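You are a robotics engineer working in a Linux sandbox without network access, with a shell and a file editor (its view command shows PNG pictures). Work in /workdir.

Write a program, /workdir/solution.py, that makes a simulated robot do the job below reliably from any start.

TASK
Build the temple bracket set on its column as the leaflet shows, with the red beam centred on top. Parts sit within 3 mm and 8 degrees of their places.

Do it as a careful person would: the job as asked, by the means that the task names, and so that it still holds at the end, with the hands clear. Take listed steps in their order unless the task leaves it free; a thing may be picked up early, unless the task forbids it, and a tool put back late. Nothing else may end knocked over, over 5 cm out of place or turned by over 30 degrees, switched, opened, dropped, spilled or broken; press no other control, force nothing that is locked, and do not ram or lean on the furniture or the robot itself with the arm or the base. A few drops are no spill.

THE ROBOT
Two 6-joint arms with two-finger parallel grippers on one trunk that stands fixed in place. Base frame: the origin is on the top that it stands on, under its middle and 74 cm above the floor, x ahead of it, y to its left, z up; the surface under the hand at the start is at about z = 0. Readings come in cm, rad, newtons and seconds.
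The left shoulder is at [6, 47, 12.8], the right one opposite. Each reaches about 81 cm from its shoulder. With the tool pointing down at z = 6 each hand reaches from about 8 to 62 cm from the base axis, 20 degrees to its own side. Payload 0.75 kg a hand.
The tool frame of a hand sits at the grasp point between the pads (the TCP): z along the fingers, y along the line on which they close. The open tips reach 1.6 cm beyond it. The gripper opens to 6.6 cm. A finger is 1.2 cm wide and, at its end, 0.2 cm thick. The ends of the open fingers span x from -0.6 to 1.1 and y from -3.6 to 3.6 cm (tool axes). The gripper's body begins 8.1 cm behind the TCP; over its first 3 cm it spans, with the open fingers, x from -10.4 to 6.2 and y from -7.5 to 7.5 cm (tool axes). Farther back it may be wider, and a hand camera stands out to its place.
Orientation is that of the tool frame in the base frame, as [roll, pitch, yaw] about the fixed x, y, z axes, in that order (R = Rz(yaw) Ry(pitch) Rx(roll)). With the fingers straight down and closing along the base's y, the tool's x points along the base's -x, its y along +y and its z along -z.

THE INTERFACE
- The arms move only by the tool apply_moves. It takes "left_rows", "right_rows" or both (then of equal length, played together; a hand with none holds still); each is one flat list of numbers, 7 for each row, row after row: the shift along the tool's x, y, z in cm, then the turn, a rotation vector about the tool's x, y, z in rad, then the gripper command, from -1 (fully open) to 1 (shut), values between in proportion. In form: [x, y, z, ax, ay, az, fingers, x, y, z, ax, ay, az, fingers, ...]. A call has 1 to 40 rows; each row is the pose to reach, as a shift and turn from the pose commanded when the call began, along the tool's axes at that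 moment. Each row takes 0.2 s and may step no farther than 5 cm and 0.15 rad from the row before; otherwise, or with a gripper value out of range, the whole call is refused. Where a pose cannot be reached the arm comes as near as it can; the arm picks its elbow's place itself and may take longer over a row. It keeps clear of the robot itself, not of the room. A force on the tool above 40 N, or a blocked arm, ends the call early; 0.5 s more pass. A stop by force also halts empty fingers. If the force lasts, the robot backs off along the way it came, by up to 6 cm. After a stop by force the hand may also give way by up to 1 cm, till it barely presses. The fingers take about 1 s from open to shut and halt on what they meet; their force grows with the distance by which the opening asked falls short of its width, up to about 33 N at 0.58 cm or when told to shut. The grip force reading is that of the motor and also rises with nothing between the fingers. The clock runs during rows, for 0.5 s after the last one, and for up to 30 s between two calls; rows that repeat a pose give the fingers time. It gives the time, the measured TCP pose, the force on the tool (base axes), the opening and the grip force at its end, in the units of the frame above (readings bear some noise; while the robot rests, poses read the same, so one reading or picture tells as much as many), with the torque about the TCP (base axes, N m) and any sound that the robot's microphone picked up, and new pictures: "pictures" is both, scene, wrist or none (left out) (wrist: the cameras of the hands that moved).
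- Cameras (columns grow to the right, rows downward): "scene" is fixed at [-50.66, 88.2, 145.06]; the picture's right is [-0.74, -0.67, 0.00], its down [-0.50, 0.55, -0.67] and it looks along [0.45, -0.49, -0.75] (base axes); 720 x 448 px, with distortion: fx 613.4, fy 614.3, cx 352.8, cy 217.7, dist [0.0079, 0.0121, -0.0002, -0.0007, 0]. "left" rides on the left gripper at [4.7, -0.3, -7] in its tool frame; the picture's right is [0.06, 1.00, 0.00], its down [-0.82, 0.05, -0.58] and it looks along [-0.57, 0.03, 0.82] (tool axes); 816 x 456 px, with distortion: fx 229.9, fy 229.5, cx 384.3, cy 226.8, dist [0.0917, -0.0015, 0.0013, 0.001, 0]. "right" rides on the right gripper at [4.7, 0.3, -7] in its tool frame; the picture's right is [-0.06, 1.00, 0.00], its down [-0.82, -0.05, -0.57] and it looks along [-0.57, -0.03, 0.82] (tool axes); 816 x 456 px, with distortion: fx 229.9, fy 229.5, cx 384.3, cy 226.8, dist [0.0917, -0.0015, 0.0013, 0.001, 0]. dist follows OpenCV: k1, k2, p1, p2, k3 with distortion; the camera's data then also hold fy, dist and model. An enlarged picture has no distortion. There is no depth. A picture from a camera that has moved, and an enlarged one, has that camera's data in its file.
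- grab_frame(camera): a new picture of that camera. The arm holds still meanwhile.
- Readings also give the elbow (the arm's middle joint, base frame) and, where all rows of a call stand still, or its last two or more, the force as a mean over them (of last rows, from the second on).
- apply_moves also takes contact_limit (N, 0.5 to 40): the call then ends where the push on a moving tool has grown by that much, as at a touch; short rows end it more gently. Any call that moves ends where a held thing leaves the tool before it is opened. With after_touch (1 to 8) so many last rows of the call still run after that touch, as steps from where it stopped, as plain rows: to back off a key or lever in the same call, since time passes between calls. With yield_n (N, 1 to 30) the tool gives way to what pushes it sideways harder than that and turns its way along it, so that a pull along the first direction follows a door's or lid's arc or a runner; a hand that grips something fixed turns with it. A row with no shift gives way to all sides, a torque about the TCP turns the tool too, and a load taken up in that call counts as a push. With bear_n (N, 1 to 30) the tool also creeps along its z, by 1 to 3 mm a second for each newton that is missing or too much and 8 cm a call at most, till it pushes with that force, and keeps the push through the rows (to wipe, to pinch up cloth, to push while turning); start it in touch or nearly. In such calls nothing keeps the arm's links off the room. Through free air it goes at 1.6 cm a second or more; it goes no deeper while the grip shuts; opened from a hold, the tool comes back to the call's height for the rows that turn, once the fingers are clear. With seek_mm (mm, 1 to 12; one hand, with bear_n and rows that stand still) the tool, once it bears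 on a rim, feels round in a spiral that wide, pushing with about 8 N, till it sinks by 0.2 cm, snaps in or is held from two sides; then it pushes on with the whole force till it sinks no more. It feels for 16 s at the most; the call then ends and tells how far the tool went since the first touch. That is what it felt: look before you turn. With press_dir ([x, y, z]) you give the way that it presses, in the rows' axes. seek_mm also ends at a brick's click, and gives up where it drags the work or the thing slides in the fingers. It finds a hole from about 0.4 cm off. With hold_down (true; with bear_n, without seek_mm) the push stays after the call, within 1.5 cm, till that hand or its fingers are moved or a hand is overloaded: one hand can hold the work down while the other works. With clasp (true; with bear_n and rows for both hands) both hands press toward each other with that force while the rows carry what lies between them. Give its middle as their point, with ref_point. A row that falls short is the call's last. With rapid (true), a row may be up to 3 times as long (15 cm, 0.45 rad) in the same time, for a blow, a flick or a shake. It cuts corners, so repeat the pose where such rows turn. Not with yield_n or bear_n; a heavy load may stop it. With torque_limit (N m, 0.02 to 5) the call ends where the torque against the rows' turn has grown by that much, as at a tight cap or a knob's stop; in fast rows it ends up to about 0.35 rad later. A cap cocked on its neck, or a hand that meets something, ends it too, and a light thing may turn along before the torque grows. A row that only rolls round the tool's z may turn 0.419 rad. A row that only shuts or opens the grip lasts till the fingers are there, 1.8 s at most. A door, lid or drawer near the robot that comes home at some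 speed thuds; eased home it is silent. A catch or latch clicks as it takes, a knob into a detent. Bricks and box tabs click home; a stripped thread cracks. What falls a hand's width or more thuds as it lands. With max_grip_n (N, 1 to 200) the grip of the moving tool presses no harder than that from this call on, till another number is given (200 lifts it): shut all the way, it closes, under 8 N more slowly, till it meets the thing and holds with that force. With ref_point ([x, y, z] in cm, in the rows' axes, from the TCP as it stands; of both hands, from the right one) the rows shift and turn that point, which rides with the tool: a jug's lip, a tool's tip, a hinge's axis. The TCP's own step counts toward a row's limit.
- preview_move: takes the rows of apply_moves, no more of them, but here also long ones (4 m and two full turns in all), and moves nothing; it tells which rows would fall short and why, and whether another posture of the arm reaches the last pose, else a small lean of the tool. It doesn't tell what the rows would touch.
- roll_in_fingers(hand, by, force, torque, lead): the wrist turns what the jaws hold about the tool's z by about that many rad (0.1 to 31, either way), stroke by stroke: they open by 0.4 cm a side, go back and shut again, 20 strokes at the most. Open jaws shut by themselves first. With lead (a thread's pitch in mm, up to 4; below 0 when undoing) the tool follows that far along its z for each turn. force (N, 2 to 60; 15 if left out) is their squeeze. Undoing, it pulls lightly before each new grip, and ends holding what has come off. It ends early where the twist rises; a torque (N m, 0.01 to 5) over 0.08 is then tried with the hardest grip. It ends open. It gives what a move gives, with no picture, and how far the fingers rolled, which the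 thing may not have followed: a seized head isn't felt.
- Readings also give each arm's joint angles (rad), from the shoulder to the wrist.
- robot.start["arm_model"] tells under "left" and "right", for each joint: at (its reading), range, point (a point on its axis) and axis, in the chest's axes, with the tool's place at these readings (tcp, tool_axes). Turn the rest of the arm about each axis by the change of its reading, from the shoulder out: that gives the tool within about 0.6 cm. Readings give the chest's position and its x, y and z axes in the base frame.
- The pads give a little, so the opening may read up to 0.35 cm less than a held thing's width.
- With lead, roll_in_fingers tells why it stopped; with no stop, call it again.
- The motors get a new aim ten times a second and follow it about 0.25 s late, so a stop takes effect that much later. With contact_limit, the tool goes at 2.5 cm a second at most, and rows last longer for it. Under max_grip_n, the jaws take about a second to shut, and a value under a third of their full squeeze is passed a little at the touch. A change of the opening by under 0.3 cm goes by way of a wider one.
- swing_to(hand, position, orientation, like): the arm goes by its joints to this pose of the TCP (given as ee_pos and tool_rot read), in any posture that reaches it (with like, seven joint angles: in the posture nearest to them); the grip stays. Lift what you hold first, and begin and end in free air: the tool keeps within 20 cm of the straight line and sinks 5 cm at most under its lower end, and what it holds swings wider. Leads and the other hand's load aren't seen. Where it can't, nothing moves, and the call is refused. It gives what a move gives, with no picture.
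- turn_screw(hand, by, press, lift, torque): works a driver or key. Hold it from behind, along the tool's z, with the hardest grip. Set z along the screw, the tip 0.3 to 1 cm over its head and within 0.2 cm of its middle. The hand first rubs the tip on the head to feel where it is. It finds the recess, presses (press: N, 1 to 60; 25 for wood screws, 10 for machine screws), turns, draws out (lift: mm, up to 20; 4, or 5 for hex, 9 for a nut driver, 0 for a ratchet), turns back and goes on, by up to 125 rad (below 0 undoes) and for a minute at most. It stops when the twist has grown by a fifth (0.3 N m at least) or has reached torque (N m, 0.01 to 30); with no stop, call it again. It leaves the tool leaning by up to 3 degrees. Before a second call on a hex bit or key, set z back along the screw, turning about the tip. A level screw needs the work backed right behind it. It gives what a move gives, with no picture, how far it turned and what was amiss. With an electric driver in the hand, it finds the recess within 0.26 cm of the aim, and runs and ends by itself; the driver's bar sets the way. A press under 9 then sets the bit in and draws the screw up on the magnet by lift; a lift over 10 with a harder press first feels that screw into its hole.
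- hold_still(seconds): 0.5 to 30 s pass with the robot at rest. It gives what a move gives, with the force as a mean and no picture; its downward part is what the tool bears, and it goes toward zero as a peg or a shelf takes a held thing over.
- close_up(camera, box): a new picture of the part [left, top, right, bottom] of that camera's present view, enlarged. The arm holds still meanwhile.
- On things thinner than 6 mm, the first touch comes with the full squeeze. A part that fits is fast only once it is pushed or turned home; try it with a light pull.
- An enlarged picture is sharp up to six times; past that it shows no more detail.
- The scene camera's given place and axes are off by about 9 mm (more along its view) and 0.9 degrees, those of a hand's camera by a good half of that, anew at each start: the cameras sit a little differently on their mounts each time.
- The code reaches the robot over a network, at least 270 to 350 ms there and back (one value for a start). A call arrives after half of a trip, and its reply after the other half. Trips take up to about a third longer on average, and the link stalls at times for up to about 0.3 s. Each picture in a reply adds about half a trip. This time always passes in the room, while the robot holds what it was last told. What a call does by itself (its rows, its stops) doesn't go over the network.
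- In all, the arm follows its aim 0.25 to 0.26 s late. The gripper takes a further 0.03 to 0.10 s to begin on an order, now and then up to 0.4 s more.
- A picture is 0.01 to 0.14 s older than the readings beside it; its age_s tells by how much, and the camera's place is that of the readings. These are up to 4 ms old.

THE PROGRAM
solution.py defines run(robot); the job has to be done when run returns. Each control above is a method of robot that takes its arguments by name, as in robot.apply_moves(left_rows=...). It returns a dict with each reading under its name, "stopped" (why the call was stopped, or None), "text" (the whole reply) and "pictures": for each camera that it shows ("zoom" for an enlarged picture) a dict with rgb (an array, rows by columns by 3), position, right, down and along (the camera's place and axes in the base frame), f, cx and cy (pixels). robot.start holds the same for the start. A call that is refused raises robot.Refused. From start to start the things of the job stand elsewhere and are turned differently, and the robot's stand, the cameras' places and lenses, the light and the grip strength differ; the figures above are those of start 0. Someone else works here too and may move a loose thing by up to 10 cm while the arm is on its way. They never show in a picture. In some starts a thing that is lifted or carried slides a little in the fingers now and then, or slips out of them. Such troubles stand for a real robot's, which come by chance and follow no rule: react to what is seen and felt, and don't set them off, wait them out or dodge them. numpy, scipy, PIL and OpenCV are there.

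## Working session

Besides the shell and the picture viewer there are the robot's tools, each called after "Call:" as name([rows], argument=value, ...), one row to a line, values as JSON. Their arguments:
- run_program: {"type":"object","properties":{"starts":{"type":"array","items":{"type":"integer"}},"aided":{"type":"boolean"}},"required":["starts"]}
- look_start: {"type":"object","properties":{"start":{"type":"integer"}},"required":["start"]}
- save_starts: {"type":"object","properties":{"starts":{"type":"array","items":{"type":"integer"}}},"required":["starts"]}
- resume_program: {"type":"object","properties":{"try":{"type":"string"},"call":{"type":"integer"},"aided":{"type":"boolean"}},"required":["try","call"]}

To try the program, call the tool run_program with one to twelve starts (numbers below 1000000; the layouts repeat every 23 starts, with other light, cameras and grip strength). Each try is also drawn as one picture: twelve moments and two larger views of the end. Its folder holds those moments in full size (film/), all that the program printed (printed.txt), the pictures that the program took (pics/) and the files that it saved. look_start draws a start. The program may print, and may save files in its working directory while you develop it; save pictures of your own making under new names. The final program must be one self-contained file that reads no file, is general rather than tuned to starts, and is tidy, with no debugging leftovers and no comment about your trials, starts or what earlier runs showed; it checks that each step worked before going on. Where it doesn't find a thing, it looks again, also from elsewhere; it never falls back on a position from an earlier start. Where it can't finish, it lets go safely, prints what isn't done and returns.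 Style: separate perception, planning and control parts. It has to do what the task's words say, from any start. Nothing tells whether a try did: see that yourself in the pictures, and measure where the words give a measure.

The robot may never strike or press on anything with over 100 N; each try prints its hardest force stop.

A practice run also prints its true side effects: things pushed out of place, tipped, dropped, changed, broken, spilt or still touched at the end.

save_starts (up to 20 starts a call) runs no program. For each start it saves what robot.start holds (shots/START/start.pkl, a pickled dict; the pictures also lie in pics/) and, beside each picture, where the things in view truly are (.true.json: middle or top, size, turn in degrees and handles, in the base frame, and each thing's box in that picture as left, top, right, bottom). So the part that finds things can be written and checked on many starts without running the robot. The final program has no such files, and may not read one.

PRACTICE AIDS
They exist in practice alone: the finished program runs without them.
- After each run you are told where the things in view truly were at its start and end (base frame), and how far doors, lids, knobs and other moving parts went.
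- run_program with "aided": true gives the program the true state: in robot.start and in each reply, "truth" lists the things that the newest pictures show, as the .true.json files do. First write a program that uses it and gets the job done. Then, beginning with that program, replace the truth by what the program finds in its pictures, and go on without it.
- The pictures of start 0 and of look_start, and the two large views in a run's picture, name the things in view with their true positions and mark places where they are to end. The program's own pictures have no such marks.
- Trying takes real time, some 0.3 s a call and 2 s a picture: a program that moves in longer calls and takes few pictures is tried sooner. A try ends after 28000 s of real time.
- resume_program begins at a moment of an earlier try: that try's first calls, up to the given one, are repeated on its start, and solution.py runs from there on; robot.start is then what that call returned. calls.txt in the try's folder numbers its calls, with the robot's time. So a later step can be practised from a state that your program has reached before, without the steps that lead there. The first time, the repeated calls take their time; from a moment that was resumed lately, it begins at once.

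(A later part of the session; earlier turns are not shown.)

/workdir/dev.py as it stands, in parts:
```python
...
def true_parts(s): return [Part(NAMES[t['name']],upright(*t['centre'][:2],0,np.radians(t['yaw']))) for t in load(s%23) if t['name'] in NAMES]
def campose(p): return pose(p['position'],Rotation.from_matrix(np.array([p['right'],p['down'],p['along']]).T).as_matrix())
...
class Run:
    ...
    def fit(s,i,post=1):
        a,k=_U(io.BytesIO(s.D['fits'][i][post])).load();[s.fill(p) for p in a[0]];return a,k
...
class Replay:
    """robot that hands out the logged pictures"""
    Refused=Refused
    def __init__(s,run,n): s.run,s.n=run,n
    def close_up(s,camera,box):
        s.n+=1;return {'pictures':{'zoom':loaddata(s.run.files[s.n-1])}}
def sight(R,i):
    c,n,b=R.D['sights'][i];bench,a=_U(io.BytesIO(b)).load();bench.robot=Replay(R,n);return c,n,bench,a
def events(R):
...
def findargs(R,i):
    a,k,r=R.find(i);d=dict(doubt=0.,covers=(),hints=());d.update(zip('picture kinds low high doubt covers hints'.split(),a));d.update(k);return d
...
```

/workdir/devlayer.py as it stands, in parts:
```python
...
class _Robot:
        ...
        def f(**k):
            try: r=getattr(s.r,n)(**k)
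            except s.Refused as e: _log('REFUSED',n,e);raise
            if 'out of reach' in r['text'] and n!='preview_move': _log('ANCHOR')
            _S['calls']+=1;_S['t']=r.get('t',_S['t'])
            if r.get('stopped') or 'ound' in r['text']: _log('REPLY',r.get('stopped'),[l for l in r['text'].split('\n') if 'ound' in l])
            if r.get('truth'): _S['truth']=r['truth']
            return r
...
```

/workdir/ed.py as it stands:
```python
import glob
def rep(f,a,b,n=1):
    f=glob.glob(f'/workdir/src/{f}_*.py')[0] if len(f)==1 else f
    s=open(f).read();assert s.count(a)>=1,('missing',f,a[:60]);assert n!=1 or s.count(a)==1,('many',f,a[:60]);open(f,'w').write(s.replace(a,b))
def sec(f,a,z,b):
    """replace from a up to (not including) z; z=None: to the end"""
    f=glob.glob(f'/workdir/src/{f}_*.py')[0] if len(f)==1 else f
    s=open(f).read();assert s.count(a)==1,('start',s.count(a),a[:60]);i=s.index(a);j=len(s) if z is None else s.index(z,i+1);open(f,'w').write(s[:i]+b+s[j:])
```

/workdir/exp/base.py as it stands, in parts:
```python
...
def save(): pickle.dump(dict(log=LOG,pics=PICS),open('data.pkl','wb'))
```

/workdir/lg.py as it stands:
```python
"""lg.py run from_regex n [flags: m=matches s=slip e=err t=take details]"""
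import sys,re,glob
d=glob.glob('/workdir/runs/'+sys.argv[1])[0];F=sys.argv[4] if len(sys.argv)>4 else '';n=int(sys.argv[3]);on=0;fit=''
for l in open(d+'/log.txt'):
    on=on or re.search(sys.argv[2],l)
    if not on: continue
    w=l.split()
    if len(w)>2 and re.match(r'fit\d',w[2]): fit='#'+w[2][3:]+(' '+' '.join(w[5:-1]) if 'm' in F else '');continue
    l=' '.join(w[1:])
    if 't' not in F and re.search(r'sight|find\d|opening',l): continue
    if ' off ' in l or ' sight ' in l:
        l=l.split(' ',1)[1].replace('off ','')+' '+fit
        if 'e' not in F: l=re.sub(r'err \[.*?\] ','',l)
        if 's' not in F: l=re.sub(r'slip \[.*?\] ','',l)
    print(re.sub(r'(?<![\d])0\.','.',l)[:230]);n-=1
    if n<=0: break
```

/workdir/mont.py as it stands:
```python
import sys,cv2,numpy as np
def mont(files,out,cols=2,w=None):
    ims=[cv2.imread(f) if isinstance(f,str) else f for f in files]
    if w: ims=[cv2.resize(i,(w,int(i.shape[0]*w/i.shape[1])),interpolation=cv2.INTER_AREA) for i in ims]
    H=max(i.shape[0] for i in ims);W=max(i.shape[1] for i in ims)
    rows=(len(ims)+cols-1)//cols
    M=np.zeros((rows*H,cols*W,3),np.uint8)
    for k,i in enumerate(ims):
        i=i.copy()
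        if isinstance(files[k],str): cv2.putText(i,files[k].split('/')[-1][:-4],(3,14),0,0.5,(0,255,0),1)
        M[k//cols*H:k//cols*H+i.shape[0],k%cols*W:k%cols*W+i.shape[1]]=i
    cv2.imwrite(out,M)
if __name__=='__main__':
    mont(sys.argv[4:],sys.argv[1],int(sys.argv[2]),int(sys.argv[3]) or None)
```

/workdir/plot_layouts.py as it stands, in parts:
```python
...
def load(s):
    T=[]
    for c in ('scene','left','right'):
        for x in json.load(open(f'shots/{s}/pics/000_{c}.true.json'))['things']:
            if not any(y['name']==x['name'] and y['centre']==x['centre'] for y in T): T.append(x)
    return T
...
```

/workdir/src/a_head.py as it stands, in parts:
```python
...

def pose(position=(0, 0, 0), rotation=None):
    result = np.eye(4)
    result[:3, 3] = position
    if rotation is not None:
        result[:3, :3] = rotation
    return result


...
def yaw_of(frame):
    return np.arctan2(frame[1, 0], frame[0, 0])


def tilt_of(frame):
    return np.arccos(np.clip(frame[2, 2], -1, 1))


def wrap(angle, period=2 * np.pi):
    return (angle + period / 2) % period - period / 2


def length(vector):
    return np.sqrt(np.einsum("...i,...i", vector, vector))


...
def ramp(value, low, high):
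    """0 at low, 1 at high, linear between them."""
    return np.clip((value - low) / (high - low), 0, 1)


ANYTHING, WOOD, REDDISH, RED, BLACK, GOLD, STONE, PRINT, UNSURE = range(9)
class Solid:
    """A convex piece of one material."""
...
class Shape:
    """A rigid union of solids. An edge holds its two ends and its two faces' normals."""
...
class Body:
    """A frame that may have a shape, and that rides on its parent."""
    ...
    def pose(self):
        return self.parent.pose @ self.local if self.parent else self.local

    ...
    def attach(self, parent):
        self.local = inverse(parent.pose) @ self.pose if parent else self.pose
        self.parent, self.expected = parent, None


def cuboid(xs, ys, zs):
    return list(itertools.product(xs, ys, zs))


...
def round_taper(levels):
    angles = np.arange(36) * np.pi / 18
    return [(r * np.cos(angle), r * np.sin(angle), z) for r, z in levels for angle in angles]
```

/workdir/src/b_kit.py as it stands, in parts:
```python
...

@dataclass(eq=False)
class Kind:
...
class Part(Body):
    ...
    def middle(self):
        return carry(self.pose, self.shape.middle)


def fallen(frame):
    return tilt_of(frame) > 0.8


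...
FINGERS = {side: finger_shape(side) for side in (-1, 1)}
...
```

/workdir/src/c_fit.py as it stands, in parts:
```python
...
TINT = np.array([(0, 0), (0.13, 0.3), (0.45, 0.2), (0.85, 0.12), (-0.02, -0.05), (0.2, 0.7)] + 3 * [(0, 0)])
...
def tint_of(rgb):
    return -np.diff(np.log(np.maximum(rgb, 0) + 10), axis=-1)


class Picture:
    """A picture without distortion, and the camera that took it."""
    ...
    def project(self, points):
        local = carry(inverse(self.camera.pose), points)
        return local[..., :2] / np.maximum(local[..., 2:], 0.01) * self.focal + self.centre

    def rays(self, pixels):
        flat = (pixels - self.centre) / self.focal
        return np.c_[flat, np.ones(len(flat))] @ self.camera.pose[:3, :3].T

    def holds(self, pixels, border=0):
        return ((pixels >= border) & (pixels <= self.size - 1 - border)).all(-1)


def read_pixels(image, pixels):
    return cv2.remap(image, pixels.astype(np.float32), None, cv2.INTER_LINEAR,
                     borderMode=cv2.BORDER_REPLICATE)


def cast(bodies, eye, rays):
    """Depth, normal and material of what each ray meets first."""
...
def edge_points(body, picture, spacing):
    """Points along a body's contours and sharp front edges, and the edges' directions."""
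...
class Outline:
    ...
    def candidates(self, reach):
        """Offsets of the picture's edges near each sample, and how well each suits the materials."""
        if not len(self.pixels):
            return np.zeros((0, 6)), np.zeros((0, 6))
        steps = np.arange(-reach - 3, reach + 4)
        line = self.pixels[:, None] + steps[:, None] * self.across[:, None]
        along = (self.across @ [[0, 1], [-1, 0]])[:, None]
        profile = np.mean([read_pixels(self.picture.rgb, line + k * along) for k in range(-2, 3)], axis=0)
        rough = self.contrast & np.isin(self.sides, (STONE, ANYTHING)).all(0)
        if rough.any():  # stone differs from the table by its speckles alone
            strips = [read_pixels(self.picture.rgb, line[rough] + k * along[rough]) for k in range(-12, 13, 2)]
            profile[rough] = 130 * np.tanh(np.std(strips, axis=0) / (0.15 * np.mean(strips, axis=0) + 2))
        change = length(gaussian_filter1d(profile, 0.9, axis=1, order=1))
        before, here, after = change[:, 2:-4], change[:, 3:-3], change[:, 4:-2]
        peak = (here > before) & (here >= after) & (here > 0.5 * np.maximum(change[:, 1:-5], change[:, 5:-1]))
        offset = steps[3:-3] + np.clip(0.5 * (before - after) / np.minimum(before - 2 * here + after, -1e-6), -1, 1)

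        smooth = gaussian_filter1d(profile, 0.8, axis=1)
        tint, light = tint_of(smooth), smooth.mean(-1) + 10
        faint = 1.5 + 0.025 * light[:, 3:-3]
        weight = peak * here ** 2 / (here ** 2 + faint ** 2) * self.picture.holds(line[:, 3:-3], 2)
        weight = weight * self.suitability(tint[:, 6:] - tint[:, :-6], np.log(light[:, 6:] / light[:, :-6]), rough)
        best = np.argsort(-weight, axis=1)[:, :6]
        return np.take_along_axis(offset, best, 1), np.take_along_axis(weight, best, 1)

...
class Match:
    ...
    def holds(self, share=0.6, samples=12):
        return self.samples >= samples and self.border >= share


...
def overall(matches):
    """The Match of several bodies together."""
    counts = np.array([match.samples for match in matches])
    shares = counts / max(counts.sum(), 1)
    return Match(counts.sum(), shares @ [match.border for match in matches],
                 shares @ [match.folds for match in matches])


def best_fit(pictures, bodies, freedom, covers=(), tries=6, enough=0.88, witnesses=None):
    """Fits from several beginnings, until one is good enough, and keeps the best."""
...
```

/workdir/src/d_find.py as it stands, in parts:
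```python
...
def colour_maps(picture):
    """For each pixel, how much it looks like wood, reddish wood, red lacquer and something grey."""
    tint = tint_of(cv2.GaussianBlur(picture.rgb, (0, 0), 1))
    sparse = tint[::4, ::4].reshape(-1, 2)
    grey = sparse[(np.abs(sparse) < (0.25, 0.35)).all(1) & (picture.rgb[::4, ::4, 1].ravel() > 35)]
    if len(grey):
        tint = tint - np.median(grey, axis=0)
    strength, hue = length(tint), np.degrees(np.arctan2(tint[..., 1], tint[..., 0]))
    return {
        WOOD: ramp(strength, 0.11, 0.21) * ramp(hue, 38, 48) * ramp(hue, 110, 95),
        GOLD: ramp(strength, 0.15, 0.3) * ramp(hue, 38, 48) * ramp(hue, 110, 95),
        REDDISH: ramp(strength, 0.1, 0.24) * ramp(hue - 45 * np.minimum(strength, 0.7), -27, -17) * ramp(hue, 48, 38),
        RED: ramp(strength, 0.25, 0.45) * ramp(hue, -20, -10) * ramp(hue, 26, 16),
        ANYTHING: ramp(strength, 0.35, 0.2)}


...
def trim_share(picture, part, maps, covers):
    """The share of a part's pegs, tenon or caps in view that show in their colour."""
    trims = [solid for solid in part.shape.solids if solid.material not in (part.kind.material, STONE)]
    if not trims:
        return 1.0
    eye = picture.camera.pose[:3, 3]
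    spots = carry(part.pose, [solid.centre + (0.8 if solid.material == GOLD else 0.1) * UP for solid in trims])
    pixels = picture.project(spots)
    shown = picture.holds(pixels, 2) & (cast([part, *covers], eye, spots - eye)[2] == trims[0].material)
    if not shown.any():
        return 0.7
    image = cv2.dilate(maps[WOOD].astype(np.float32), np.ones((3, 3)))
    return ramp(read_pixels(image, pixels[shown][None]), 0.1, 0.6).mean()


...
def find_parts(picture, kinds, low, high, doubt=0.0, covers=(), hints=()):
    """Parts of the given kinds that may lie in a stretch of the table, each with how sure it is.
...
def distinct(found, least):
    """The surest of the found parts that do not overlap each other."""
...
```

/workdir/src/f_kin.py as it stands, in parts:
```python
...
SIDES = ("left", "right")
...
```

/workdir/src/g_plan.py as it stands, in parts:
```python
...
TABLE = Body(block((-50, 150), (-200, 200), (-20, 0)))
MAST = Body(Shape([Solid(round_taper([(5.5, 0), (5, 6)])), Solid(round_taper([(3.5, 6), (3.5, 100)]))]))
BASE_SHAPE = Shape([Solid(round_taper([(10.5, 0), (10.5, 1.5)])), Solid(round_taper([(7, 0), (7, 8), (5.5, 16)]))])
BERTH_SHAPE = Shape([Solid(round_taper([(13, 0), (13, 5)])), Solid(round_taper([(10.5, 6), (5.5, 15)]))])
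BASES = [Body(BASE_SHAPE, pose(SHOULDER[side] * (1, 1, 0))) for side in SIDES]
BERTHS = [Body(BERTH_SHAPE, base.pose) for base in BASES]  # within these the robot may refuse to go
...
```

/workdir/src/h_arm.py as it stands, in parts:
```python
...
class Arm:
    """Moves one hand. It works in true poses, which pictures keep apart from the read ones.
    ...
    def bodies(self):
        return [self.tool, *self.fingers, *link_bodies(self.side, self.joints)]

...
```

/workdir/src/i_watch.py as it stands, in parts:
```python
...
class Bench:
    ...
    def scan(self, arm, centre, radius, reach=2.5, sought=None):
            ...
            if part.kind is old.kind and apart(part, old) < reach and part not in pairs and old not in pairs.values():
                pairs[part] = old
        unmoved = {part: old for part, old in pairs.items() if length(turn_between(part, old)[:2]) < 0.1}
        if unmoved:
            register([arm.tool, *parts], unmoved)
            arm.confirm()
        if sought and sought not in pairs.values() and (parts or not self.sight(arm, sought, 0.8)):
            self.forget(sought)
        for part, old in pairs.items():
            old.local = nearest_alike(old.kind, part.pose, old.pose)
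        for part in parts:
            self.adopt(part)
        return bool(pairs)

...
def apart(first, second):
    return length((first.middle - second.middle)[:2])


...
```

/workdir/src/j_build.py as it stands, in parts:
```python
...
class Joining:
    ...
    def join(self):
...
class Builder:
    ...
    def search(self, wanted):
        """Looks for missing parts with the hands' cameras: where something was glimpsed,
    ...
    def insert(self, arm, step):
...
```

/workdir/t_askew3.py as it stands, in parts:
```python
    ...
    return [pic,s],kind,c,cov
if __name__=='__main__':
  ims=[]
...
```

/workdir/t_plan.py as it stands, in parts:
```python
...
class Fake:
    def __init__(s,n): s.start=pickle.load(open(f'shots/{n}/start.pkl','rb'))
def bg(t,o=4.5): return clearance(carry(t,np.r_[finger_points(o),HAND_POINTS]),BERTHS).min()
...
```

```bash
cd /workdir; export OMP_NUM_THREADS=1 OPENBLAS_NUM_THREADS=1; cat > t_light.py <<'E'
"""registers the start pictures to the truth, keeps them in light/"""
from dev import *
os.makedirs('light',exist_ok=True)
def undist(p,k):
    K=np.array([[p['f'],0,p['cx']],[0,p['fy'],p['cy']],[0,0,1]]);N=K.copy();N[1,1]=N[0,0]
    return dict(p,rgb=cv2.undistort(np.array(p['rgb']),K,np.array(p['dist'],float),None,N))
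class Fake:
    def __init__(s,n): s.start=pickle.load(open(f'shots/{n}/start.pkl','rb'))
def prep(n):
    r=Fake(n);arms=[Arm(r,s) for s in SIDES];P=true_parts(n);out=[]
    for name in('scene','left','right'):
        d=undist(r.start['pictures'][name],1);cam=Body(None,campose(d));pic=Picture(d,cam)
        if name=='scene':
            cov=[MAST,*BASES]+[b for a in arms for b in a.bodies()];piv=Body(None,pose((32,-12,0)));sig=np.array([1.5,1.5,.5,.012,.012,.02])
        else:
            a=arms[SIDES.index(name)];cov=[Body(f.shape,f.pose) for f in a.fingers];piv=Body(None,a.tool.pose);sig=np.repeat([.7,.04],3)
            for c in cov:c.attach(piv)
        cam.attach(piv);best_fit([pic],P,{piv:sig},cov,40,.8);m=overall(fit([pic],P,{piv:sig/4},cov,3).values())
        out.append((name,cam.pose,[(c.pose) for c in cov],m.samples,m.border))
    pickle.dump(out,open(f'light/{n}.pkl','wb'))
def pics(n):
    r=Fake(n);arms=[Arm(r,s) for s in SIDES]
    for name,cp,cv,ns,b in pickle.load(open(f'light/{n}.pkl','rb')):
        sh=[x.shape for x in [MAST,*BASES]+[b for a in arms for b in a.bodies()]] if name=='scene' else list(FINGERS.values())
        pic=Picture(undist(r.start['pictures'][name],1),Body(None,cp));pic.name=name
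        yield pic,[Body(s,p) for s,p in zip(sh,cv)],ns,b
ALL=sorted(int(x) for x in os.listdir('shots'))
if __name__=='__main__':
    for n in ALL[int(sys.argv[1])::2]:
        if not os.path.exists(f'light/{n}.pkl'): prep(n)
E
time (python3 t_light.py 0 & python3 t_light.py 1; wait)
cat > t_light2.py <<'E'
from t_light import *
rows=[]
for n in ALL:
    P=true_parts(n)
    for pic,cov,ns,b in pics(n):
        px=np.stack(np.meshgrid(np.arange(pic.size[0]),np.arange(pic.size[1])),-1)[::2,::2];sh=px.shape[:2];eye=pic.camera.pose[:3,3];rays=pic.rays(px.reshape(-1,2))
        dep,nor,mat=cast(P+cov,eye,rays);rgb=pic.rgb[::2,::2].reshape(-1,3)
        g=eye+rays*(-eye[2]/rays[:,2:]);tab=(mat==0)&(rays[:,2]<0)&(g[:,0]>8)&(g[:,0]<46)&(g[:,1]>-50)&(g[:,1]<25)
        t=tint_of(rgb);t0=np.median(t[tab],0);w=mat==WOOD;r=(mat==REDDISH)&(nor[:,2]>.9)
        rows.append((n,'slr'.index(pic.name[0]),ns,b,np.median(rgb[tab,1]),*t0,(rgb[w].max(1)>250).mean() if w.sum()>20 else 0,np.quantile(length(t[w]-t0),.25) if w.sum()>20 else np.nan,np.median(length(t[r]-t0)) if r.sum()>20 else np.nan,np.quantile(rgb[tab,1],.9)/np.quantile(rgb[tab,1],.15)))
A=np.array(rows);np.save('light/A.npy',A)
for j,nm,s in((3,'border',1),(4,'dark',1),(4,'bright',-1),(5,'rg',1),(5,'rg',-1),(6,'gb',1),(6,'gb',-1),(7,'clip',-1),(8,'woodtint',1),(9,'redtint',1)):
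  for cam,m in(('scene',A[:,1]==0),('hand',(A[:,1]>0)&(A[:,2]>150)&((A[:,3]>.6)|(j==3)))):
    B=A[m&np.isfinite(A[:,j])];o=B[np.argsort(s*B[:,j])]
    print(nm,cam,'med %.2f:'%np.median(B[:,j]),' '.join('%d%s:%.2f'%(x[0],'slr'[int(x[1])],x[j]) for x in o[:(14 if nm=='clip' else 7)]))
E
python3 t_light2.py
```

```text
border scene med 0.87: 101s:0.78 120s:0.79 173s:0.79 126s:0.79 121s:0.80 190s:0.81 164s:0.82
border hand med 0.77: 129l:0.50 112l:0.53 194l:0.59 21l:0.61 113l:0.61 198l:0.62 148l:0.62
dark scene med 113.00: 122s:75.00 4s:78.00 133s:80.00 8s:80.00 173s:80.00 115s:82.00 137s:82.00
dark hand med 104.00: 5l:0.00 19l:0.00 134l:0.00 120l:0.00 143l:0.00 157l:0.00 189l:0.00
bright scene med 113.00: 111s:173.00 140s:172.00 163s:172.00 21s:168.00 186s:166.00 143s:151.00 131s:151.00
bright hand med 104.00: 111l:178.00 21r:162.00 152l:158.00 135l:157.00 21l:147.00 7r:145.00 174r:143.00
rg scene med 0.07: 149s:-0.08 56s:-0.03 145s:-0.03 103s:-0.02 185s:0.00 105s:0.01 0s:0.02
rg hand med 0.05: 5r:-0.02 135l:-0.01 7l:0.00 5l:0.00 111r:0.00 111l:0.00 120l:0.00
rg scene med 0.07: 173s:0.15 126s:0.14 138s:0.14 181s:0.13 170s:0.12 6s:0.12 160s:0.12
rg hand med 0.05: 6r:0.20 173r:0.20 169l:0.16 196r:0.16 171r:0.15 169r:0.15 170l:0.13
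gb scene med 0.11: 145s:0.01 149s:0.01 103s:0.03 158s:0.03 178s:0.03 9s:0.04 185s:0.05
gb hand med 0.11: 5l:0.00 19l:0.00 134l:0.00 120l:0.00 143l:0.00 157l:0.00 189l:0.00
gb scene med 0.11: 195s:0.19 102s:0.18 115s:0.18 8s:0.17 107s:0.17 173s:0.17 181s:0.16
gb hand med 0.11: 6r:0.20 123r:0.19 169r:0.18 141r:0.18 169l:0.18 56r:0.18 14r:0.17
clip scene med 0.00: 111s:0.22 21s:0.15 132s:0.07 143s:0.07 174s:0.06 140s:0.05 148s:0.05 135s:0.05 7s:0.04 17s:0.04 163s:0.04 161s:0.03 11s:0.03 166s:0.02
clip hand med 0.00: 21r:0.22 118l:0.15 174l:0.13 7r:0.11 174r:0.09 125l:0.09 134l:0.07 196r:0.07 167l:0.07 150r:0.07 145r:0.07 112r:0.07 159r:0.06 165r:0.06
woodtint scene med 0.23: 188s:0.16 165s:0.18 1s:0.18 178s:0.18 109s:0.18 138s:0.18 111s:0.19
woodtint hand med 0.20: 143l:0.00 166l:0.00 178r:0.01 158r:0.01 159l:0.02 158l:0.03 9l:0.04
redtint scene med 0.46: 147s:0.29 121s:0.30 192s:0.30 178s:0.31 183s:0.32 137s:0.32 159s:0.38
redtint hand med 0.45: 178r:0.01 158l:0.03 145r:0.03 110l:0.04 135l:0.04 184r:0.04 103r:0.05
real	2m43.558s
user	5m18.605s
sys	0m0.946s
/workdir/t_light2.py:10: RuntimeWarning: divide by zero encountered in scalar divide
  rows.append((n,'slr'.index(pic.name[0]),ns,b,np.median(rgb[tab,1]),*t0,(rgb[w].max(1)>250).mean() if w.sum()>20 else 0,np.quantile(length(t[w]-t0),.25) if w.sum()>20 else np.nan,np.median(length(t[r]-t0)) if r.sum()>20 else np.nan,np.quantile(rgb[tab,1],.9)/np.quantile(rgb[tab,1],.15)))
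```

```bash
cd /workdir; export OMP_NUM_THREADS=1 OPENBLAS_NUM_THREADS=1; cat > /tmp/a.py <<'E'
import sys;sys.path.insert(0,'/workdir')
from t_light import *
ims=[]
for n in ALL:
    im=np.ascontiguousarray(np.array(Fake(n).start['pictures']['scene']['rgb'])[110:390,170:520,::-1]);im=cv2.resize(im,(130,104),interpolation=cv2.INTER_AREA);cv2.putText(im,str(n),(2,12),0,.45,(255,0,0),1);ims.append(im)
mont(ims,'v/a.png',12,130)
E
python3 /tmp/a.py
```

```text
(no output)
```

View /workdir/v/a.png

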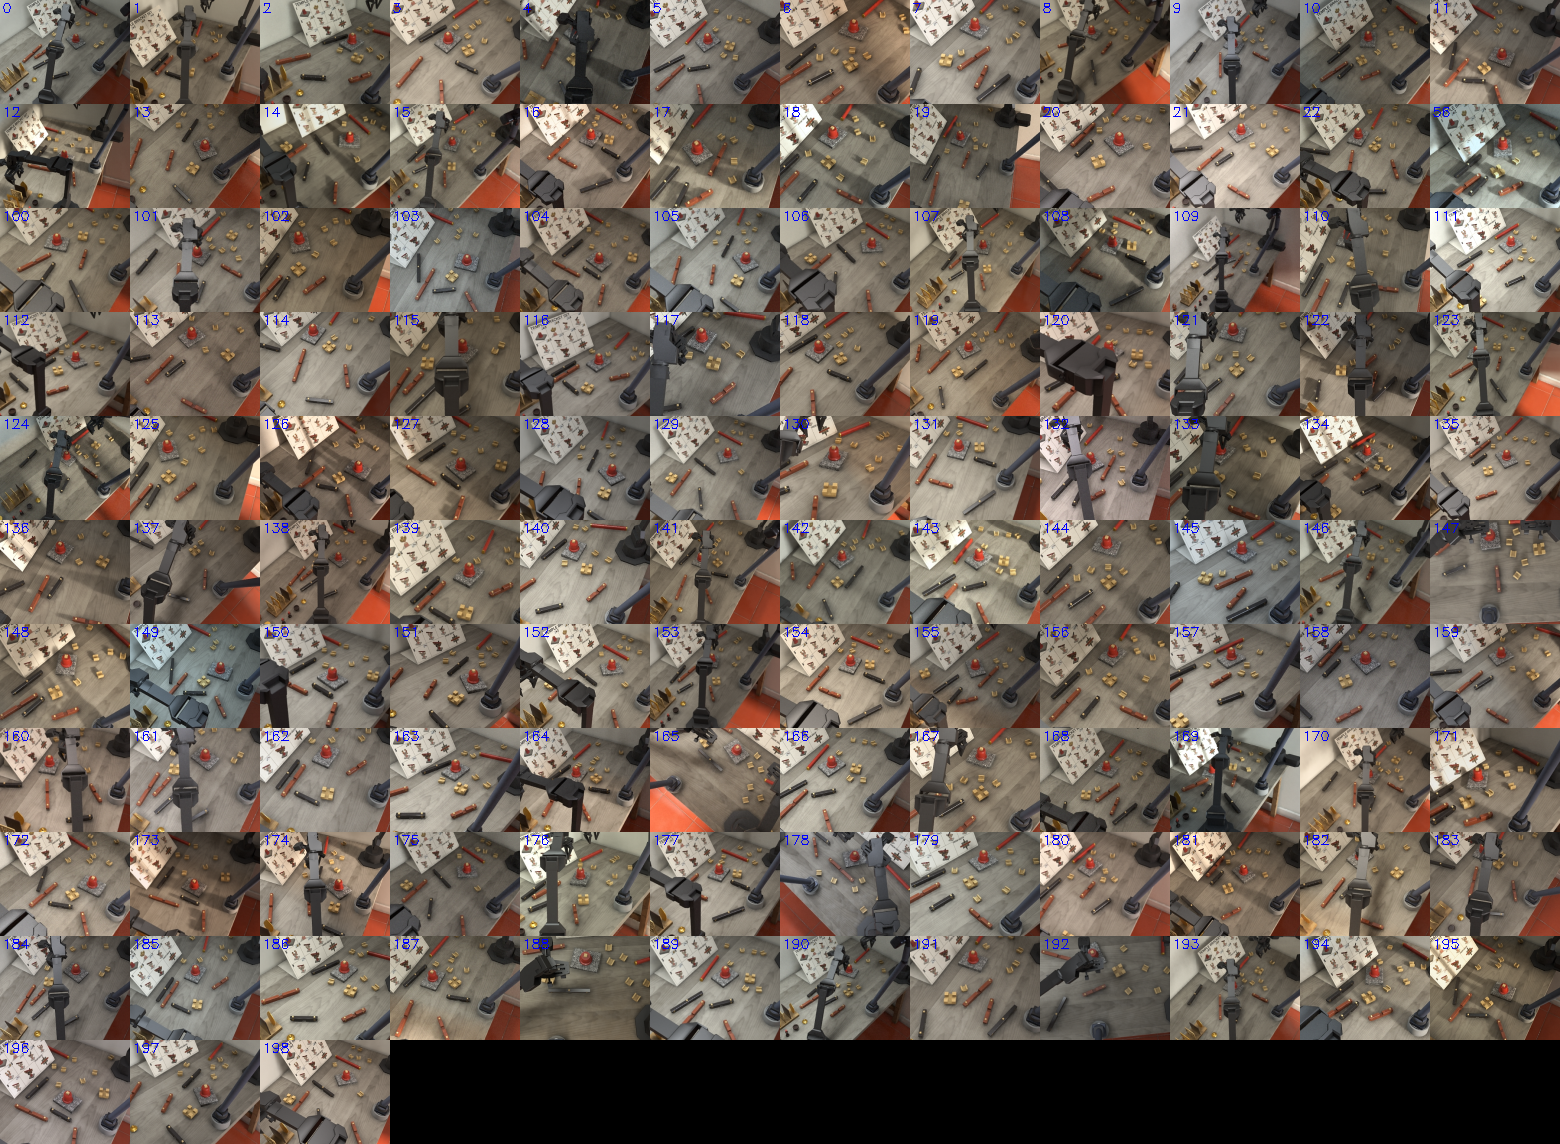

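```bash
cd /workdir; export OMP_NUM_THREADS=1 OPENBLAS_NUM_THREADS=1; cat > /tmp/a.py <<'E'
import sys;sys.path.insert(0,'/workdir')
from t_light import *
ims=[]
C=np.array([[*Fake(n).start['pictures']['scene']['position'],Fake(n).start['pictures']['scene']['f'],Fake(n).start['pictures']['left']['f']] for n in ALL]);print(np.quantile(C,[0,.05,.5,.95,1],axis=0))
for n in (147,165,178,188,192,109):
    pic,cov,_,_=next(pics(n));print(n,C[ALL.index(n)],pic.size)
    im=np.ascontiguousarray(pic.rgb[...,::-1].astype(np.uint8))
    for b in cov[:3]:
        for p in pic.project(edge_points(b,pic,6)[0]): cv2.circle(im,tuple(np.clip(p,-9,9999).astype(int).tolist()),1,(0,255,0),-1)
    cv2.putText(im,str(n),(2,22),0,.8,(255,0,0),2);ims.append(im)
mont(ims,'v/a.png',3,520)
E
python3 /tmp/a.py
```

```text
[[-61.99 -44.03  68.74 431.4  229.9 ]
 [-46.45  30.83  78.74 446.14 229.9 ]
 [-15.37  60.3   98.75 613.4  229.9 ]
 [  4.75 100.33 148.79 613.4  229.9 ]
 [ 11.28 138.02 157.16 613.4  229.9 ]]
147 [ 11.28  -3.7  110.21 557.6  229.9 ] [720 448]
165 [  4.28 -32.21 108.14 489.3  229.9 ] [720 448]
178 [-12.69 -44.03 136.71 613.4  229.9 ] [720 448]
188 [  4.8  -13.7  109.14 601.6  229.9 ] [720 448]
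192 [  9.17  -6.86 111.96 539.1  229.9 ] [720 448]
109 [-58.57 138.02 157.16 613.4  229.9 ] [720 448]
```

View /workdir/v/a.png

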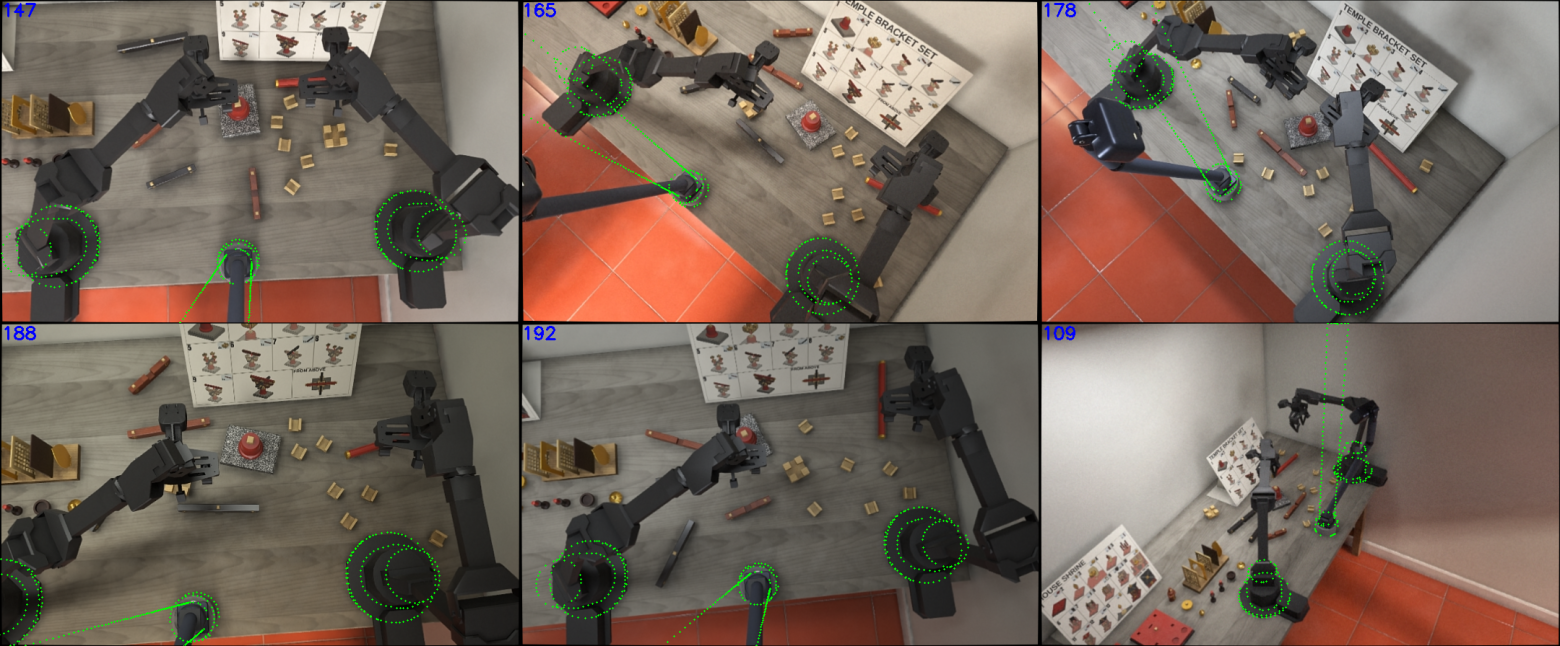

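```bash
cd /workdir; export OMP_NUM_THREADS=1 OPENBLAS_NUM_THREADS=1; cat > /tmp/a.py <<'E'
import sys;sys.path.insert(0,'/workdir')
from t_light import *
for n,pts in((178,[(75,130),(100,120),(95,160),(135,172),(175,183)]),(165,[(5,207),(80,197),(160,185)])):
    pic=next(pics(n))[0];e=pic.camera.pose[:3,3];r=pic.rays(np.array(pts)*720/520);print(e-r*e[1]/r[:,1:2])
R=Run('029_start56');ims=[]
for p,x,y in((10,353,93),(10,540,28),(10,325,275),(9,512,68),(16,112,130),(16,175,85),(6,466,200),(6,520,150)):
    im=cv2.imread(R.files[p]);k=im.shape[1]/640;x,y=int(x*k),int(y*k);print(p,[tuple(im[y,x+d,::-1].tolist()) for d in(-12,-6,0,6,12)]);y=max(y,50);ims.append(cv2.resize(im[y-50:y+50,x-50:x+50],None,fx=2,fy=2))
mont(ims,'v/a.png',8,190)
E
python3 /tmp/a.py; grep -c . runs/029_start56/log.txt; python3 lg.py 029_start56 'INSERT 1' 7 m | cut -c1-120;  python3 lg.py 029_start56 'INSERT 3' 12 m | cut -c1-140
```

```text
[[-11.91   0.    64.73]
 [ -7.55   0.    61.96]
 [-13.22   0.    51.68]
 [ -8.79  -0.    33.75]
 [ -1.95   0.     7.37]]
[[-15.38  -0.    57.55]
 [-10.67   0.    42.15]
 [ -0.59  -0.    11.02]]
10 [(216, 126, 95), (255, 255, 248), (254, 251, 218), (252, 230, 174), (144, 93, 77)]
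10 [(96, 80, 64), (255, 255, 252), (255, 255, 253), (255, 255, 223), (171, 155, 118)]
10 [(245, 225, 178), (255, 229, 148), (254, 230, 148), (255, 249, 171), (255, 255, 200)]
9 [(185, 98, 64), (178, 95, 63), (92, 54, 38), (119, 106, 91), (118, 109, 92)]
16 [(237, 196, 130), (255, 220, 142), (255, 255, 190), (255, 255, 201), (165, 127, 71)]
16 [(255, 255, 179), (254, 255, 174), (255, 250, 160), (255, 245, 165), (113, 78, 42)]
6 [(225, 253, 233), (226, 254, 218), (209, 191, 133), (39, 32, 14), (50, 49, 43)]
6 [(98, 97, 88), (91, 80, 60), (120, 103, 67), (133, 127, 81), (235, 245, 207)]
930
c80 INSERT 1 right
[-.21 -.16 4.84|.8 -.8 -.3] #21 37 c 352:.89 lb 229:.98
[.15 -.07 2.13|-.7 -.3 .2] #24 39 c 287:.89 lb 232:.94
c86 LINEUP 1.20 (0, 0)
[-.07 -.11 1.64|-.5 .6 .1] #27 41 c 272:.88 lb 243:.96
[-.05 -.12 1.54|-1.3 .4 -.1] #30 43 c 272:.87 lb 247:.97
[.01 -.03 1.48|-.3 -.5 .2] #33 45 c 275:.88 lb 228:.95
c488 INSERT 3 right
[-.19 .26 5.50|-1.8 -7.2 -.2] #224 257 c 196:.73 lb 176:.88 sra 247:.92 sba 266:.95
[-.57 .15 3.68|.5 -6.8 -.0] #227 259 c 199:.71 lb 183:.95 sra 268:.94 sba 265:.98
c495 LINEUP 2.50 (0, 0)
[-.48 .12 2.81|-.1 -7.5 -.2] #230 261 c 195:.74 lb 159:.93 sra 283:.93 sba 263:.98
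[-.48 .07 2.85|.1 -6.9 -.1] #233 263 c 195:.74 lb 192:.93 sra 286:.93 sba 260:.97
[-.34 .10 2.09|-.1 -6.3 -.1] #236 265 c 194:.79 lb 189:.92 sra 287:.93 sba 263:.97
c512 DIP 2.50 True
[-.36 -.06 1.51|.0 -6.7 .2] #239 267 c 198:.78 lb 159:.91 sra 297:.92 sba 258:.97
[-.30 -.06 1.31|-.3 -6.7 .1] #242 269 c 198:.73 lb 197:.88 sra 295:.96 sba 256:.95
c524 SLID [.18 -.05 1.33|.2 -6.6 -.4]
[.08 -.04 .73|.0 -5.9 -.4] #245 271 c 197:.76 lb 205:.89 sra 314:.89 sba 241:.98
```

View /workdir/v/a.png

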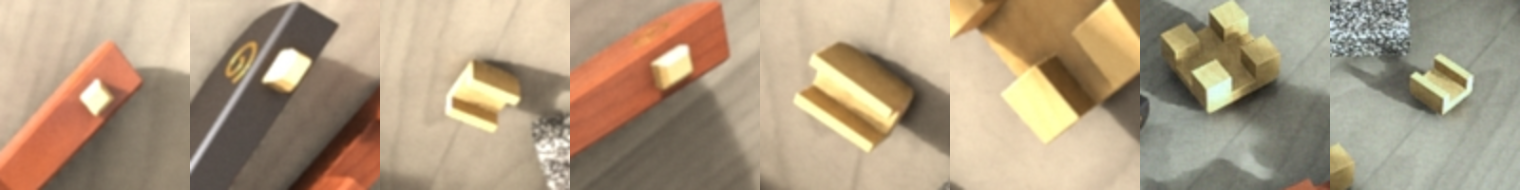

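```bash
cd /workdir; export OMP_NUM_THREADS=1 OPENBLAS_NUM_THREADS=1; cat > t_bench.py <<'E'
"""t_bench.py tag half runs...: re-runs logged finds; t_bench.py cmp a b: compares"""
from dev import *
def nm(p): return ''.join(w[0] for w in p.kind.name.split())
def label(p,T):
    for j,t in enumerate(T):
        if t.kind is p.kind and apart(p,t)<4.5 and not fallen(p.pose) and abs(wrap(yaw_of(p.pose)-yaw_of(t.pose),t.kind.period))<.3: return j
    return -1 if any(t.kind is p.kind and apart(p,t)<4.5 for t in T) else -2
if sys.argv[1]=='cmp':
    D=[{k:v for f in glob.glob(f'light/b_{t}_*.pkl') for k,v in pickle.load(open(f,'rb')).items()} for t in sys.argv[2:4]]
    keys=sorted(set(D[0])&set(D[1]));tot=0
    for run in sorted({k[0] for k in keys}):
        o=[]
        for d in D:
            V=[(k[2],*x) for k in keys if k[0]==run for x in d[k]];ok=[v for v in V if v[2]>(.65 if v[0]=='scene' else .8)]
            o.append([sum(v[1]>=0 and v[0]=='scene' for v in ok),sum(v[1]>=0 and v[0]!='scene' for v in ok),sum(v[1]==-1 for v in ok),sum(v[1]==-2 for v in ok)])
        tot=tot+np.array(o)
        if np.abs(np.diff(o,axis=0)).max()>1: print(run,*o)
    print('scene ok, hand ok, wrong attitude, other',*tot)
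    if len(sys.argv)>4:
        for k in keys:
            for x in D[1][k]:
                th=(.65 if k[2]=='scene' else .8)
                if x[0]==-2 and x[1]>th and not any(y[1]>th and y[2]==x[2] and length(y[3]-x[3])<3 for y in D[0][k]): print(k,'%.2f'%x[1],*x[2:])
else:
    out={}
    for d in sorted(x for g in sys.argv[3:] for x in glob.glob('runs/'+g+'*'))[int(sys.argv[2])::2]:
        R=Run(d[5:]);T=true_parts(int(d.split('start')[1]));n=0
        for i in range(len(R.D['pics'])):
            try: a=findargs(R,i)
            except Exception: continue
            if isinstance(a['kinds'],Kind) or (a['picture'].name=='scene' and i>3): continue
            if (n:=n+1)>18: break
            f=find_parts(**a);out[d[5:],i,a['picture'].name]=[(label(p,T),f[p],nm(p),p.middle.round(1),round(np.degrees(tilt_of(p.pose)))) for p in distinct(f,.4)]
    pickle.dump(out,open(f'light/b_{sys.argv[1]}_{sys.argv[2]}{sys.argv[3]}.pkl','wb'))
E
cat > bench.sh <<'E'
t=$1;shift;python3 t_bench.py $t 0 "$@" & python3 t_bench.py $t 1 "$@"; wait
E
time bash bench.sh old 029 026 024
cat > /tmp/e.py <<'E'
import sys;sys.path.insert(0,'/workdir')
from ed import *
rep('c','''def read_pixels(image''','''def burnt_out(rgb):
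    """How likely a colour is too bright for its tint to show, as that of pale wood is in the sun."""
    return ramp(rgb[..., :2].max(-1), 215, 245) * ramp(rgb[..., 1], 190, 215)


def read_pixels(image''')
sec('c','        tint, light = tint_of(smooth)','@dataclass','''        faint = 1.5 + 0.025 * (smooth[:, 3:-3].mean(-1) + 10)
        weight = peak * here ** 2 / (here ** 2 + faint ** 2) * self.picture.holds(line[:, 3:-3], 2)
        weight = weight * self.suitability(smooth, rough)
        best = np.argsort(-weight, axis=1)[:, :6]
        return np.take_along_axis(offset, best, 1), np.take_along_axis(weight, best, 1)

    def suitability(self, profile, rough):
        """How well the colours to either side of each point of a profile suit the sample's materials."""
        tint, light, burnt = tint_of(profile), np.log(profile.mean(-1) + 10), burnt_out(profile)
        tint_step, light_step = tint[:, 6:] - tint[:, :-6], light[:, 6:] - light[:, :-6]
        wanted = (TINT[self.sides[1]] - TINT[self.sides[0]])[:, None]
        size = length(wanted) + 1e-6
        share = (tint_step * wanted).sum(-1) / size
        tinted = ramp(share / size, 0.1, 0.4) * ramp(share / (length(tint_step) + 1e-6), 0.6, 0.85)
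        darker = self.sides == np.where(rough, ANYTHING, BLACK)
        brightening = light_step * np.where(darker[0], 1, -1)[:, None]
        dark = np.where(rough[:, None], ramp(brightening, 0.2, 0.7), 0.3 + 0.7 * ramp(brightening, 0.05, 0.35))
        alike = 0.7 * ramp(length(tint_step), 0.45, 0.25)
        pale = np.isin(self.sides, (WOOD, GOLD))[..., None]
        sunlit = np.where(light_step < 0, pale[0] * burnt[:, :-6], pale[1] * burnt[:, 6:])
        return np.maximum(np.where(size > 0.2, tinted, np.where(self.contrast[:, None], dark, alike)),
                          0.5 * sunlit * ramp(np.abs(light_step), 0.08, 0.2))


''')
rep('d','''    return {
        WOOD: ramp(strength, 0.11, 0.21) * ramp(hue, 38, 48) * ramp(hue, 110, 95),
''','''    sunlit = burnt_out(picture.rgb) * ramp(tint[..., 1], 0, 0.1)
    return {
        WOOD: np.maximum(ramp(strength, 0.11, 0.21) * ramp(hue, 38, 48) * ramp(hue, 110, 95), sunlit),
''')
rep('d','''        GOLD: ramp(strength, 0.15, 0.3) * ramp(hue, 38, 48) * ramp(hue, 110, 95),
''','')
sec('d','    image = cv2.dilate(maps[WOOD]','SLIDE = ','''    around = pixels[shown] + np.array(cuboid((-1, 0, 1), (-1, 0, 1), [0]))[:, None, :2]
    pale = np.maximum(read_pixels(maps[WOOD], around), burnt_out(read_pixels(picture.rgb, around)))
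    return ramp(pale.max(0), 0.1, 0.6).mean()


''')
sec('g','MAST = ','BASE_SHAPE','''MAST = Body(Shape([Solid(round_taper([(5.5, 0), (5, 6)])),
                   Solid([(x - 0.26 * (z - 6), y, z) for x, y, z in round_taper([(3.5, 6), (3, 60)])]),
                   Solid(cuboid((-17, -3), (-7, 7), (57, 68)))]))
''')
rep('i','''        for part, old in pairs.items():
            old.local =''','''        for part, old in pairs.items():
            if part in unmoved or old is sought:
                old.local =''')
E
python3 /tmp/e.py; bash bench.sh new 029 026 024; python3 t_bench.py cmp old new v
```

```text
Still running in the background as job /tmp/bash_jobs.1000/2b68a3f65a29 (pid 9152).
real	6m5.875s
user	11m46.056s
sys	0m3.056s
```

```bash
cd /workdir; cat /tmp/bash_jobs.1000/2b68a3f65a29/stdout; export OMP_NUM_THREADS=1 OPENBLAS_NUM_THREADS=1; cat > t_bshow.py <<'E'
import pickle,glob,sys
D={k:v for f in glob.glob(f'light/b_{sys.argv[1]}_*.pkl') for k,v in pickle.load(open(f,'rb')).items()}
for k in sorted(D):
    if k[0]==sys.argv[2]: print(k[1],k[2][0],'; '.join('%s%s %.2f%s'%(x[2],'' if x[0]>=0 else '?' if x[0]==-1 else '!',x[1],' t%d'%x[4] if x[4] else '') for x in D[k]))
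E
python3 t_bshow.py new 029_start56
```

```text
029_start56 [22, 11, 0, 0] [26, 24, 0, 1]
scene ok, hand ok, wrong attitude, other [378 390  18  44] [382 404  18  44]
('029_start56', 3, 'scene') 0.67 lba [30.6 18.   1.6] 0
0 s rb 0.97; sb 0.92; sb 0.90; sb 0.73; lba! 0.43
1 s sb 1.00; sb 0.98; rb 0.97; sb 0.92; sb 0.90; sb 0.89; c 0.89; sb 0.83; sb 0.82
2 s sb 0.95; lb 0.94; sb 0.92; sra 0.90; lba 0.90; c 0.87; lra 0.85; sb 0.77; sb 0.74; sba? 0.60 t90
3 s lba 0.93; lb 0.92; sra 0.86; lra 0.86; lba! 0.67; sb! 0.55 t90; sba? 0.53 t90; sb! 0.45 t90; lb! 0.42
4 r sb 1.00; c 0.84; sb 0.78
5 l lba 0.90; lra 0.90; sra 0.86; lb 0.77
6 l sra 0.87; lb 0.75; sb? 0.52 t90
7 l lra 0.93; sba 0.88; sb! 0.65
8 r 
9 l sra 0.84; lra 0.75; sba? 0.64 t90; sb! 0.49 t64; sb! 0.49 t64
10 l lra 0.91; sba 0.91; lb 0.80
11 l sra 0.92; lb 0.89; sb 0.84; lra 0.80
12 l lb 0.94; lba 0.93; sb 0.79
13 r lb 0.99; c 0.90; sb 0.60; sba! 0.55 t90
14 r lba! 0.55 t90; sba! 0.48 t90
15 l 
16 r 
17 r sb 1.00; sb 1.00; sb 0.98; sb 0.95; lb 0.89; c 0.49
```

```bash
cd /workdir; python3 - <<'E'
import glob,re,numpy as np
V={}
for d in glob.glob('runs/02[4569]*'):
    last=''
    for l in open(d+'/log.txt'):
        if ' fit' in l: last=l
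        if '   off [' in l and re.search(r'p \d+ \d+ ',last):
            for k,n,b in re.findall(r'(\w+) (\d+):([\d.]+)',last)[:-1]: V.setdefault(k,[]).append((int(n),float(b)))
for k,v in V.items():
    v=np.array(v);print(k,len(v),[(lo,int((v[:,0]>=lo).sum()),np.sort(v[v[:,0]>=lo,1])[:3].tolist()) for lo in(20,40)])
E
grep -n "built" src/[hij]*.py | grep -v "self.built\b[^[]" | cut -c1-150
```

```text
c 2137 [(20, 2122, [0.24, 0.26, 0.26]), (40, 2096, [0.31, 0.32, 0.34])]
lb 1941 [(20, 1934, [0.28, 0.31, 0.37]), (40, 1732, [0.55, 0.56, 0.58])]
sra 1745 [(20, 1531, [0.44, 0.47, 0.5]), (40, 1046, [0.44, 0.47, 0.5])]
sba 1476 [(20, 1382, [0.48, 0.5, 0.54]), (40, 961, [0.48, 0.5, 0.54])]
sb 5319 [(20, 4957, [0.02, 0.07, 0.16]), (40, 3369, [0.16, 0.29, 0.38])]
lra 770 [(20, 752, [0.66, 0.7, 0.71]), (40, 693, [0.66, 0.7, 0.71])]
lba 543 [(20, 543, [0.82, 0.83, 0.84]), (40, 517, [0.82, 0.84, 0.85])]
src/i_watch.py:21:    """How far a part can shift once it is built in."""
src/i_watch.py:48:    def unbuilt(self):
src/i_watch.py:80:            self.glimpsed |= find_parts(picture, self.unbuilt(), low, high, covers=covers)
src/i_watch.py:119:        covers = arm.fingers + self.built
src/i_watch.py:121:        found = find_parts(picture, self.unbuilt(), centre[:2] - radius, centre[:2] + radius, doubt, covers,
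src/i_watch.py:159:        if part.rides_on(self.built[0]):
src/i_watch.py:162:        picture, covers = arm.look(), self.robot_bodies() + self.built
src/i_watch.py:181:        column = self.built[0].pose
src/i_watch.py:191:        return movement(side_view, self.side_view, self.built[2:], self.robot_bodies() + [held]) > 0.95
src/i_watch.py:196:        freedom = {arm.tool: arm.doubt, **{old: play_of(old.kind) for old in self.built[1:]}, part: play}
src/i_watch.py:214:        column, covers = self.built[0], self.robot_bodies()
src/j_build.py:38:        built = self.bench.built
src/j_build.py:39:        frame = built[0].pose @ self.step.place if self.truing else seat_of(self.step, built)
src/j_build.py:152:            self.notch = np.clip(offset_from(self.bench.built[-1].pose, self.seat())[:2], (-0.12, -0.5), (0.12, 0.5))
src/j_build.py:236:        bench.built = [part for part in bench.loose if part.kind is COLUMN]
src/j_build.py:237:        bench.loose.remove(*bench.built)
src/j_build.py:241:        cost, arm, tool = viewpoint(self.arms, point, self.bench.fixed() + self.bench.loose, self.bench.built)
src/j_build.py:265:            if bench.built and suspect.kind in bench.missing() and bench.vacant(suspect):
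src/j_build.py:274:        on_top = bench.built[0].pose @ pose((step.place[2, 3] + step.entry + 0.5) * UP)
src/j_build.py:281:        return Planner(self.arms, self.bench.fixed(), self.bench.loose, step, seat_of(step, self.bench.built))
src/j_build.py:382:        choice = self.best_alike(arm, seat_of(step, bench.built), bench.fixed())
src/j_build.py:389:        part.attach(bench.built[step.base])
src/j_build.py:399:        seat = seat_of(step, bench.built)
src/j_build.py:404:        bench.built.append(part)
src/j_build.py:453:                if len(self.bench.built) == number and setbacks < MOST_SETBACKS:
src/j_build.py:457:            if len(self.bench.built) == number:
```

```bash
cd /workdir; python3 - <<'E'
import glob,re,numpy as np
for d in glob.glob('runs/02[4569]*'):
    last=''
    for l in open(d+'/log.txt'):
        if ' fit' in l: last=l
        if '   off [' in l and re.search(r'p \d+ \d+ ',last):
            M=re.findall(r'(\w+) (\d+):([\d.]+)',last)[:-1]
            for j,(k,n,b) in enumerate(M):
                if k=='sb' and int(n)>=20 and float(b)<.45: print(d[5:],last.split()[2],j,len(M),n,b,'exposed' if (j<8 and len(M)<=8) or j>9 else '')
E
```

```text
026_start41 fit332 4 9 25 0.33 
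029_start65 fit283 4 9 21 0.40 
024_start19 fit194 4 5 39 0.02 exposed
024_start19 fit268 5 7 43 0.44 exposed
025_start37 fit339 4 11 31 0.37 
029_start61 fit238 5 7 33 0.40 exposed
029_start61 fit238 6 7 51 0.38 exposed
029_start61 fit329 5 7 32 0.35 exposed
029_start61 fit329 6 7 50 0.39 exposed
024_start0 fit166 4 5 29 0.07 exposed
024_start0 fit258 4 7 41 0.29 exposed
024_start0 fit258 5 7 42 0.39 exposed
024_start0 fit258 6 7 53 0.16 exposed
024_start13 fit169 4 5 44 0.39 exposed
```

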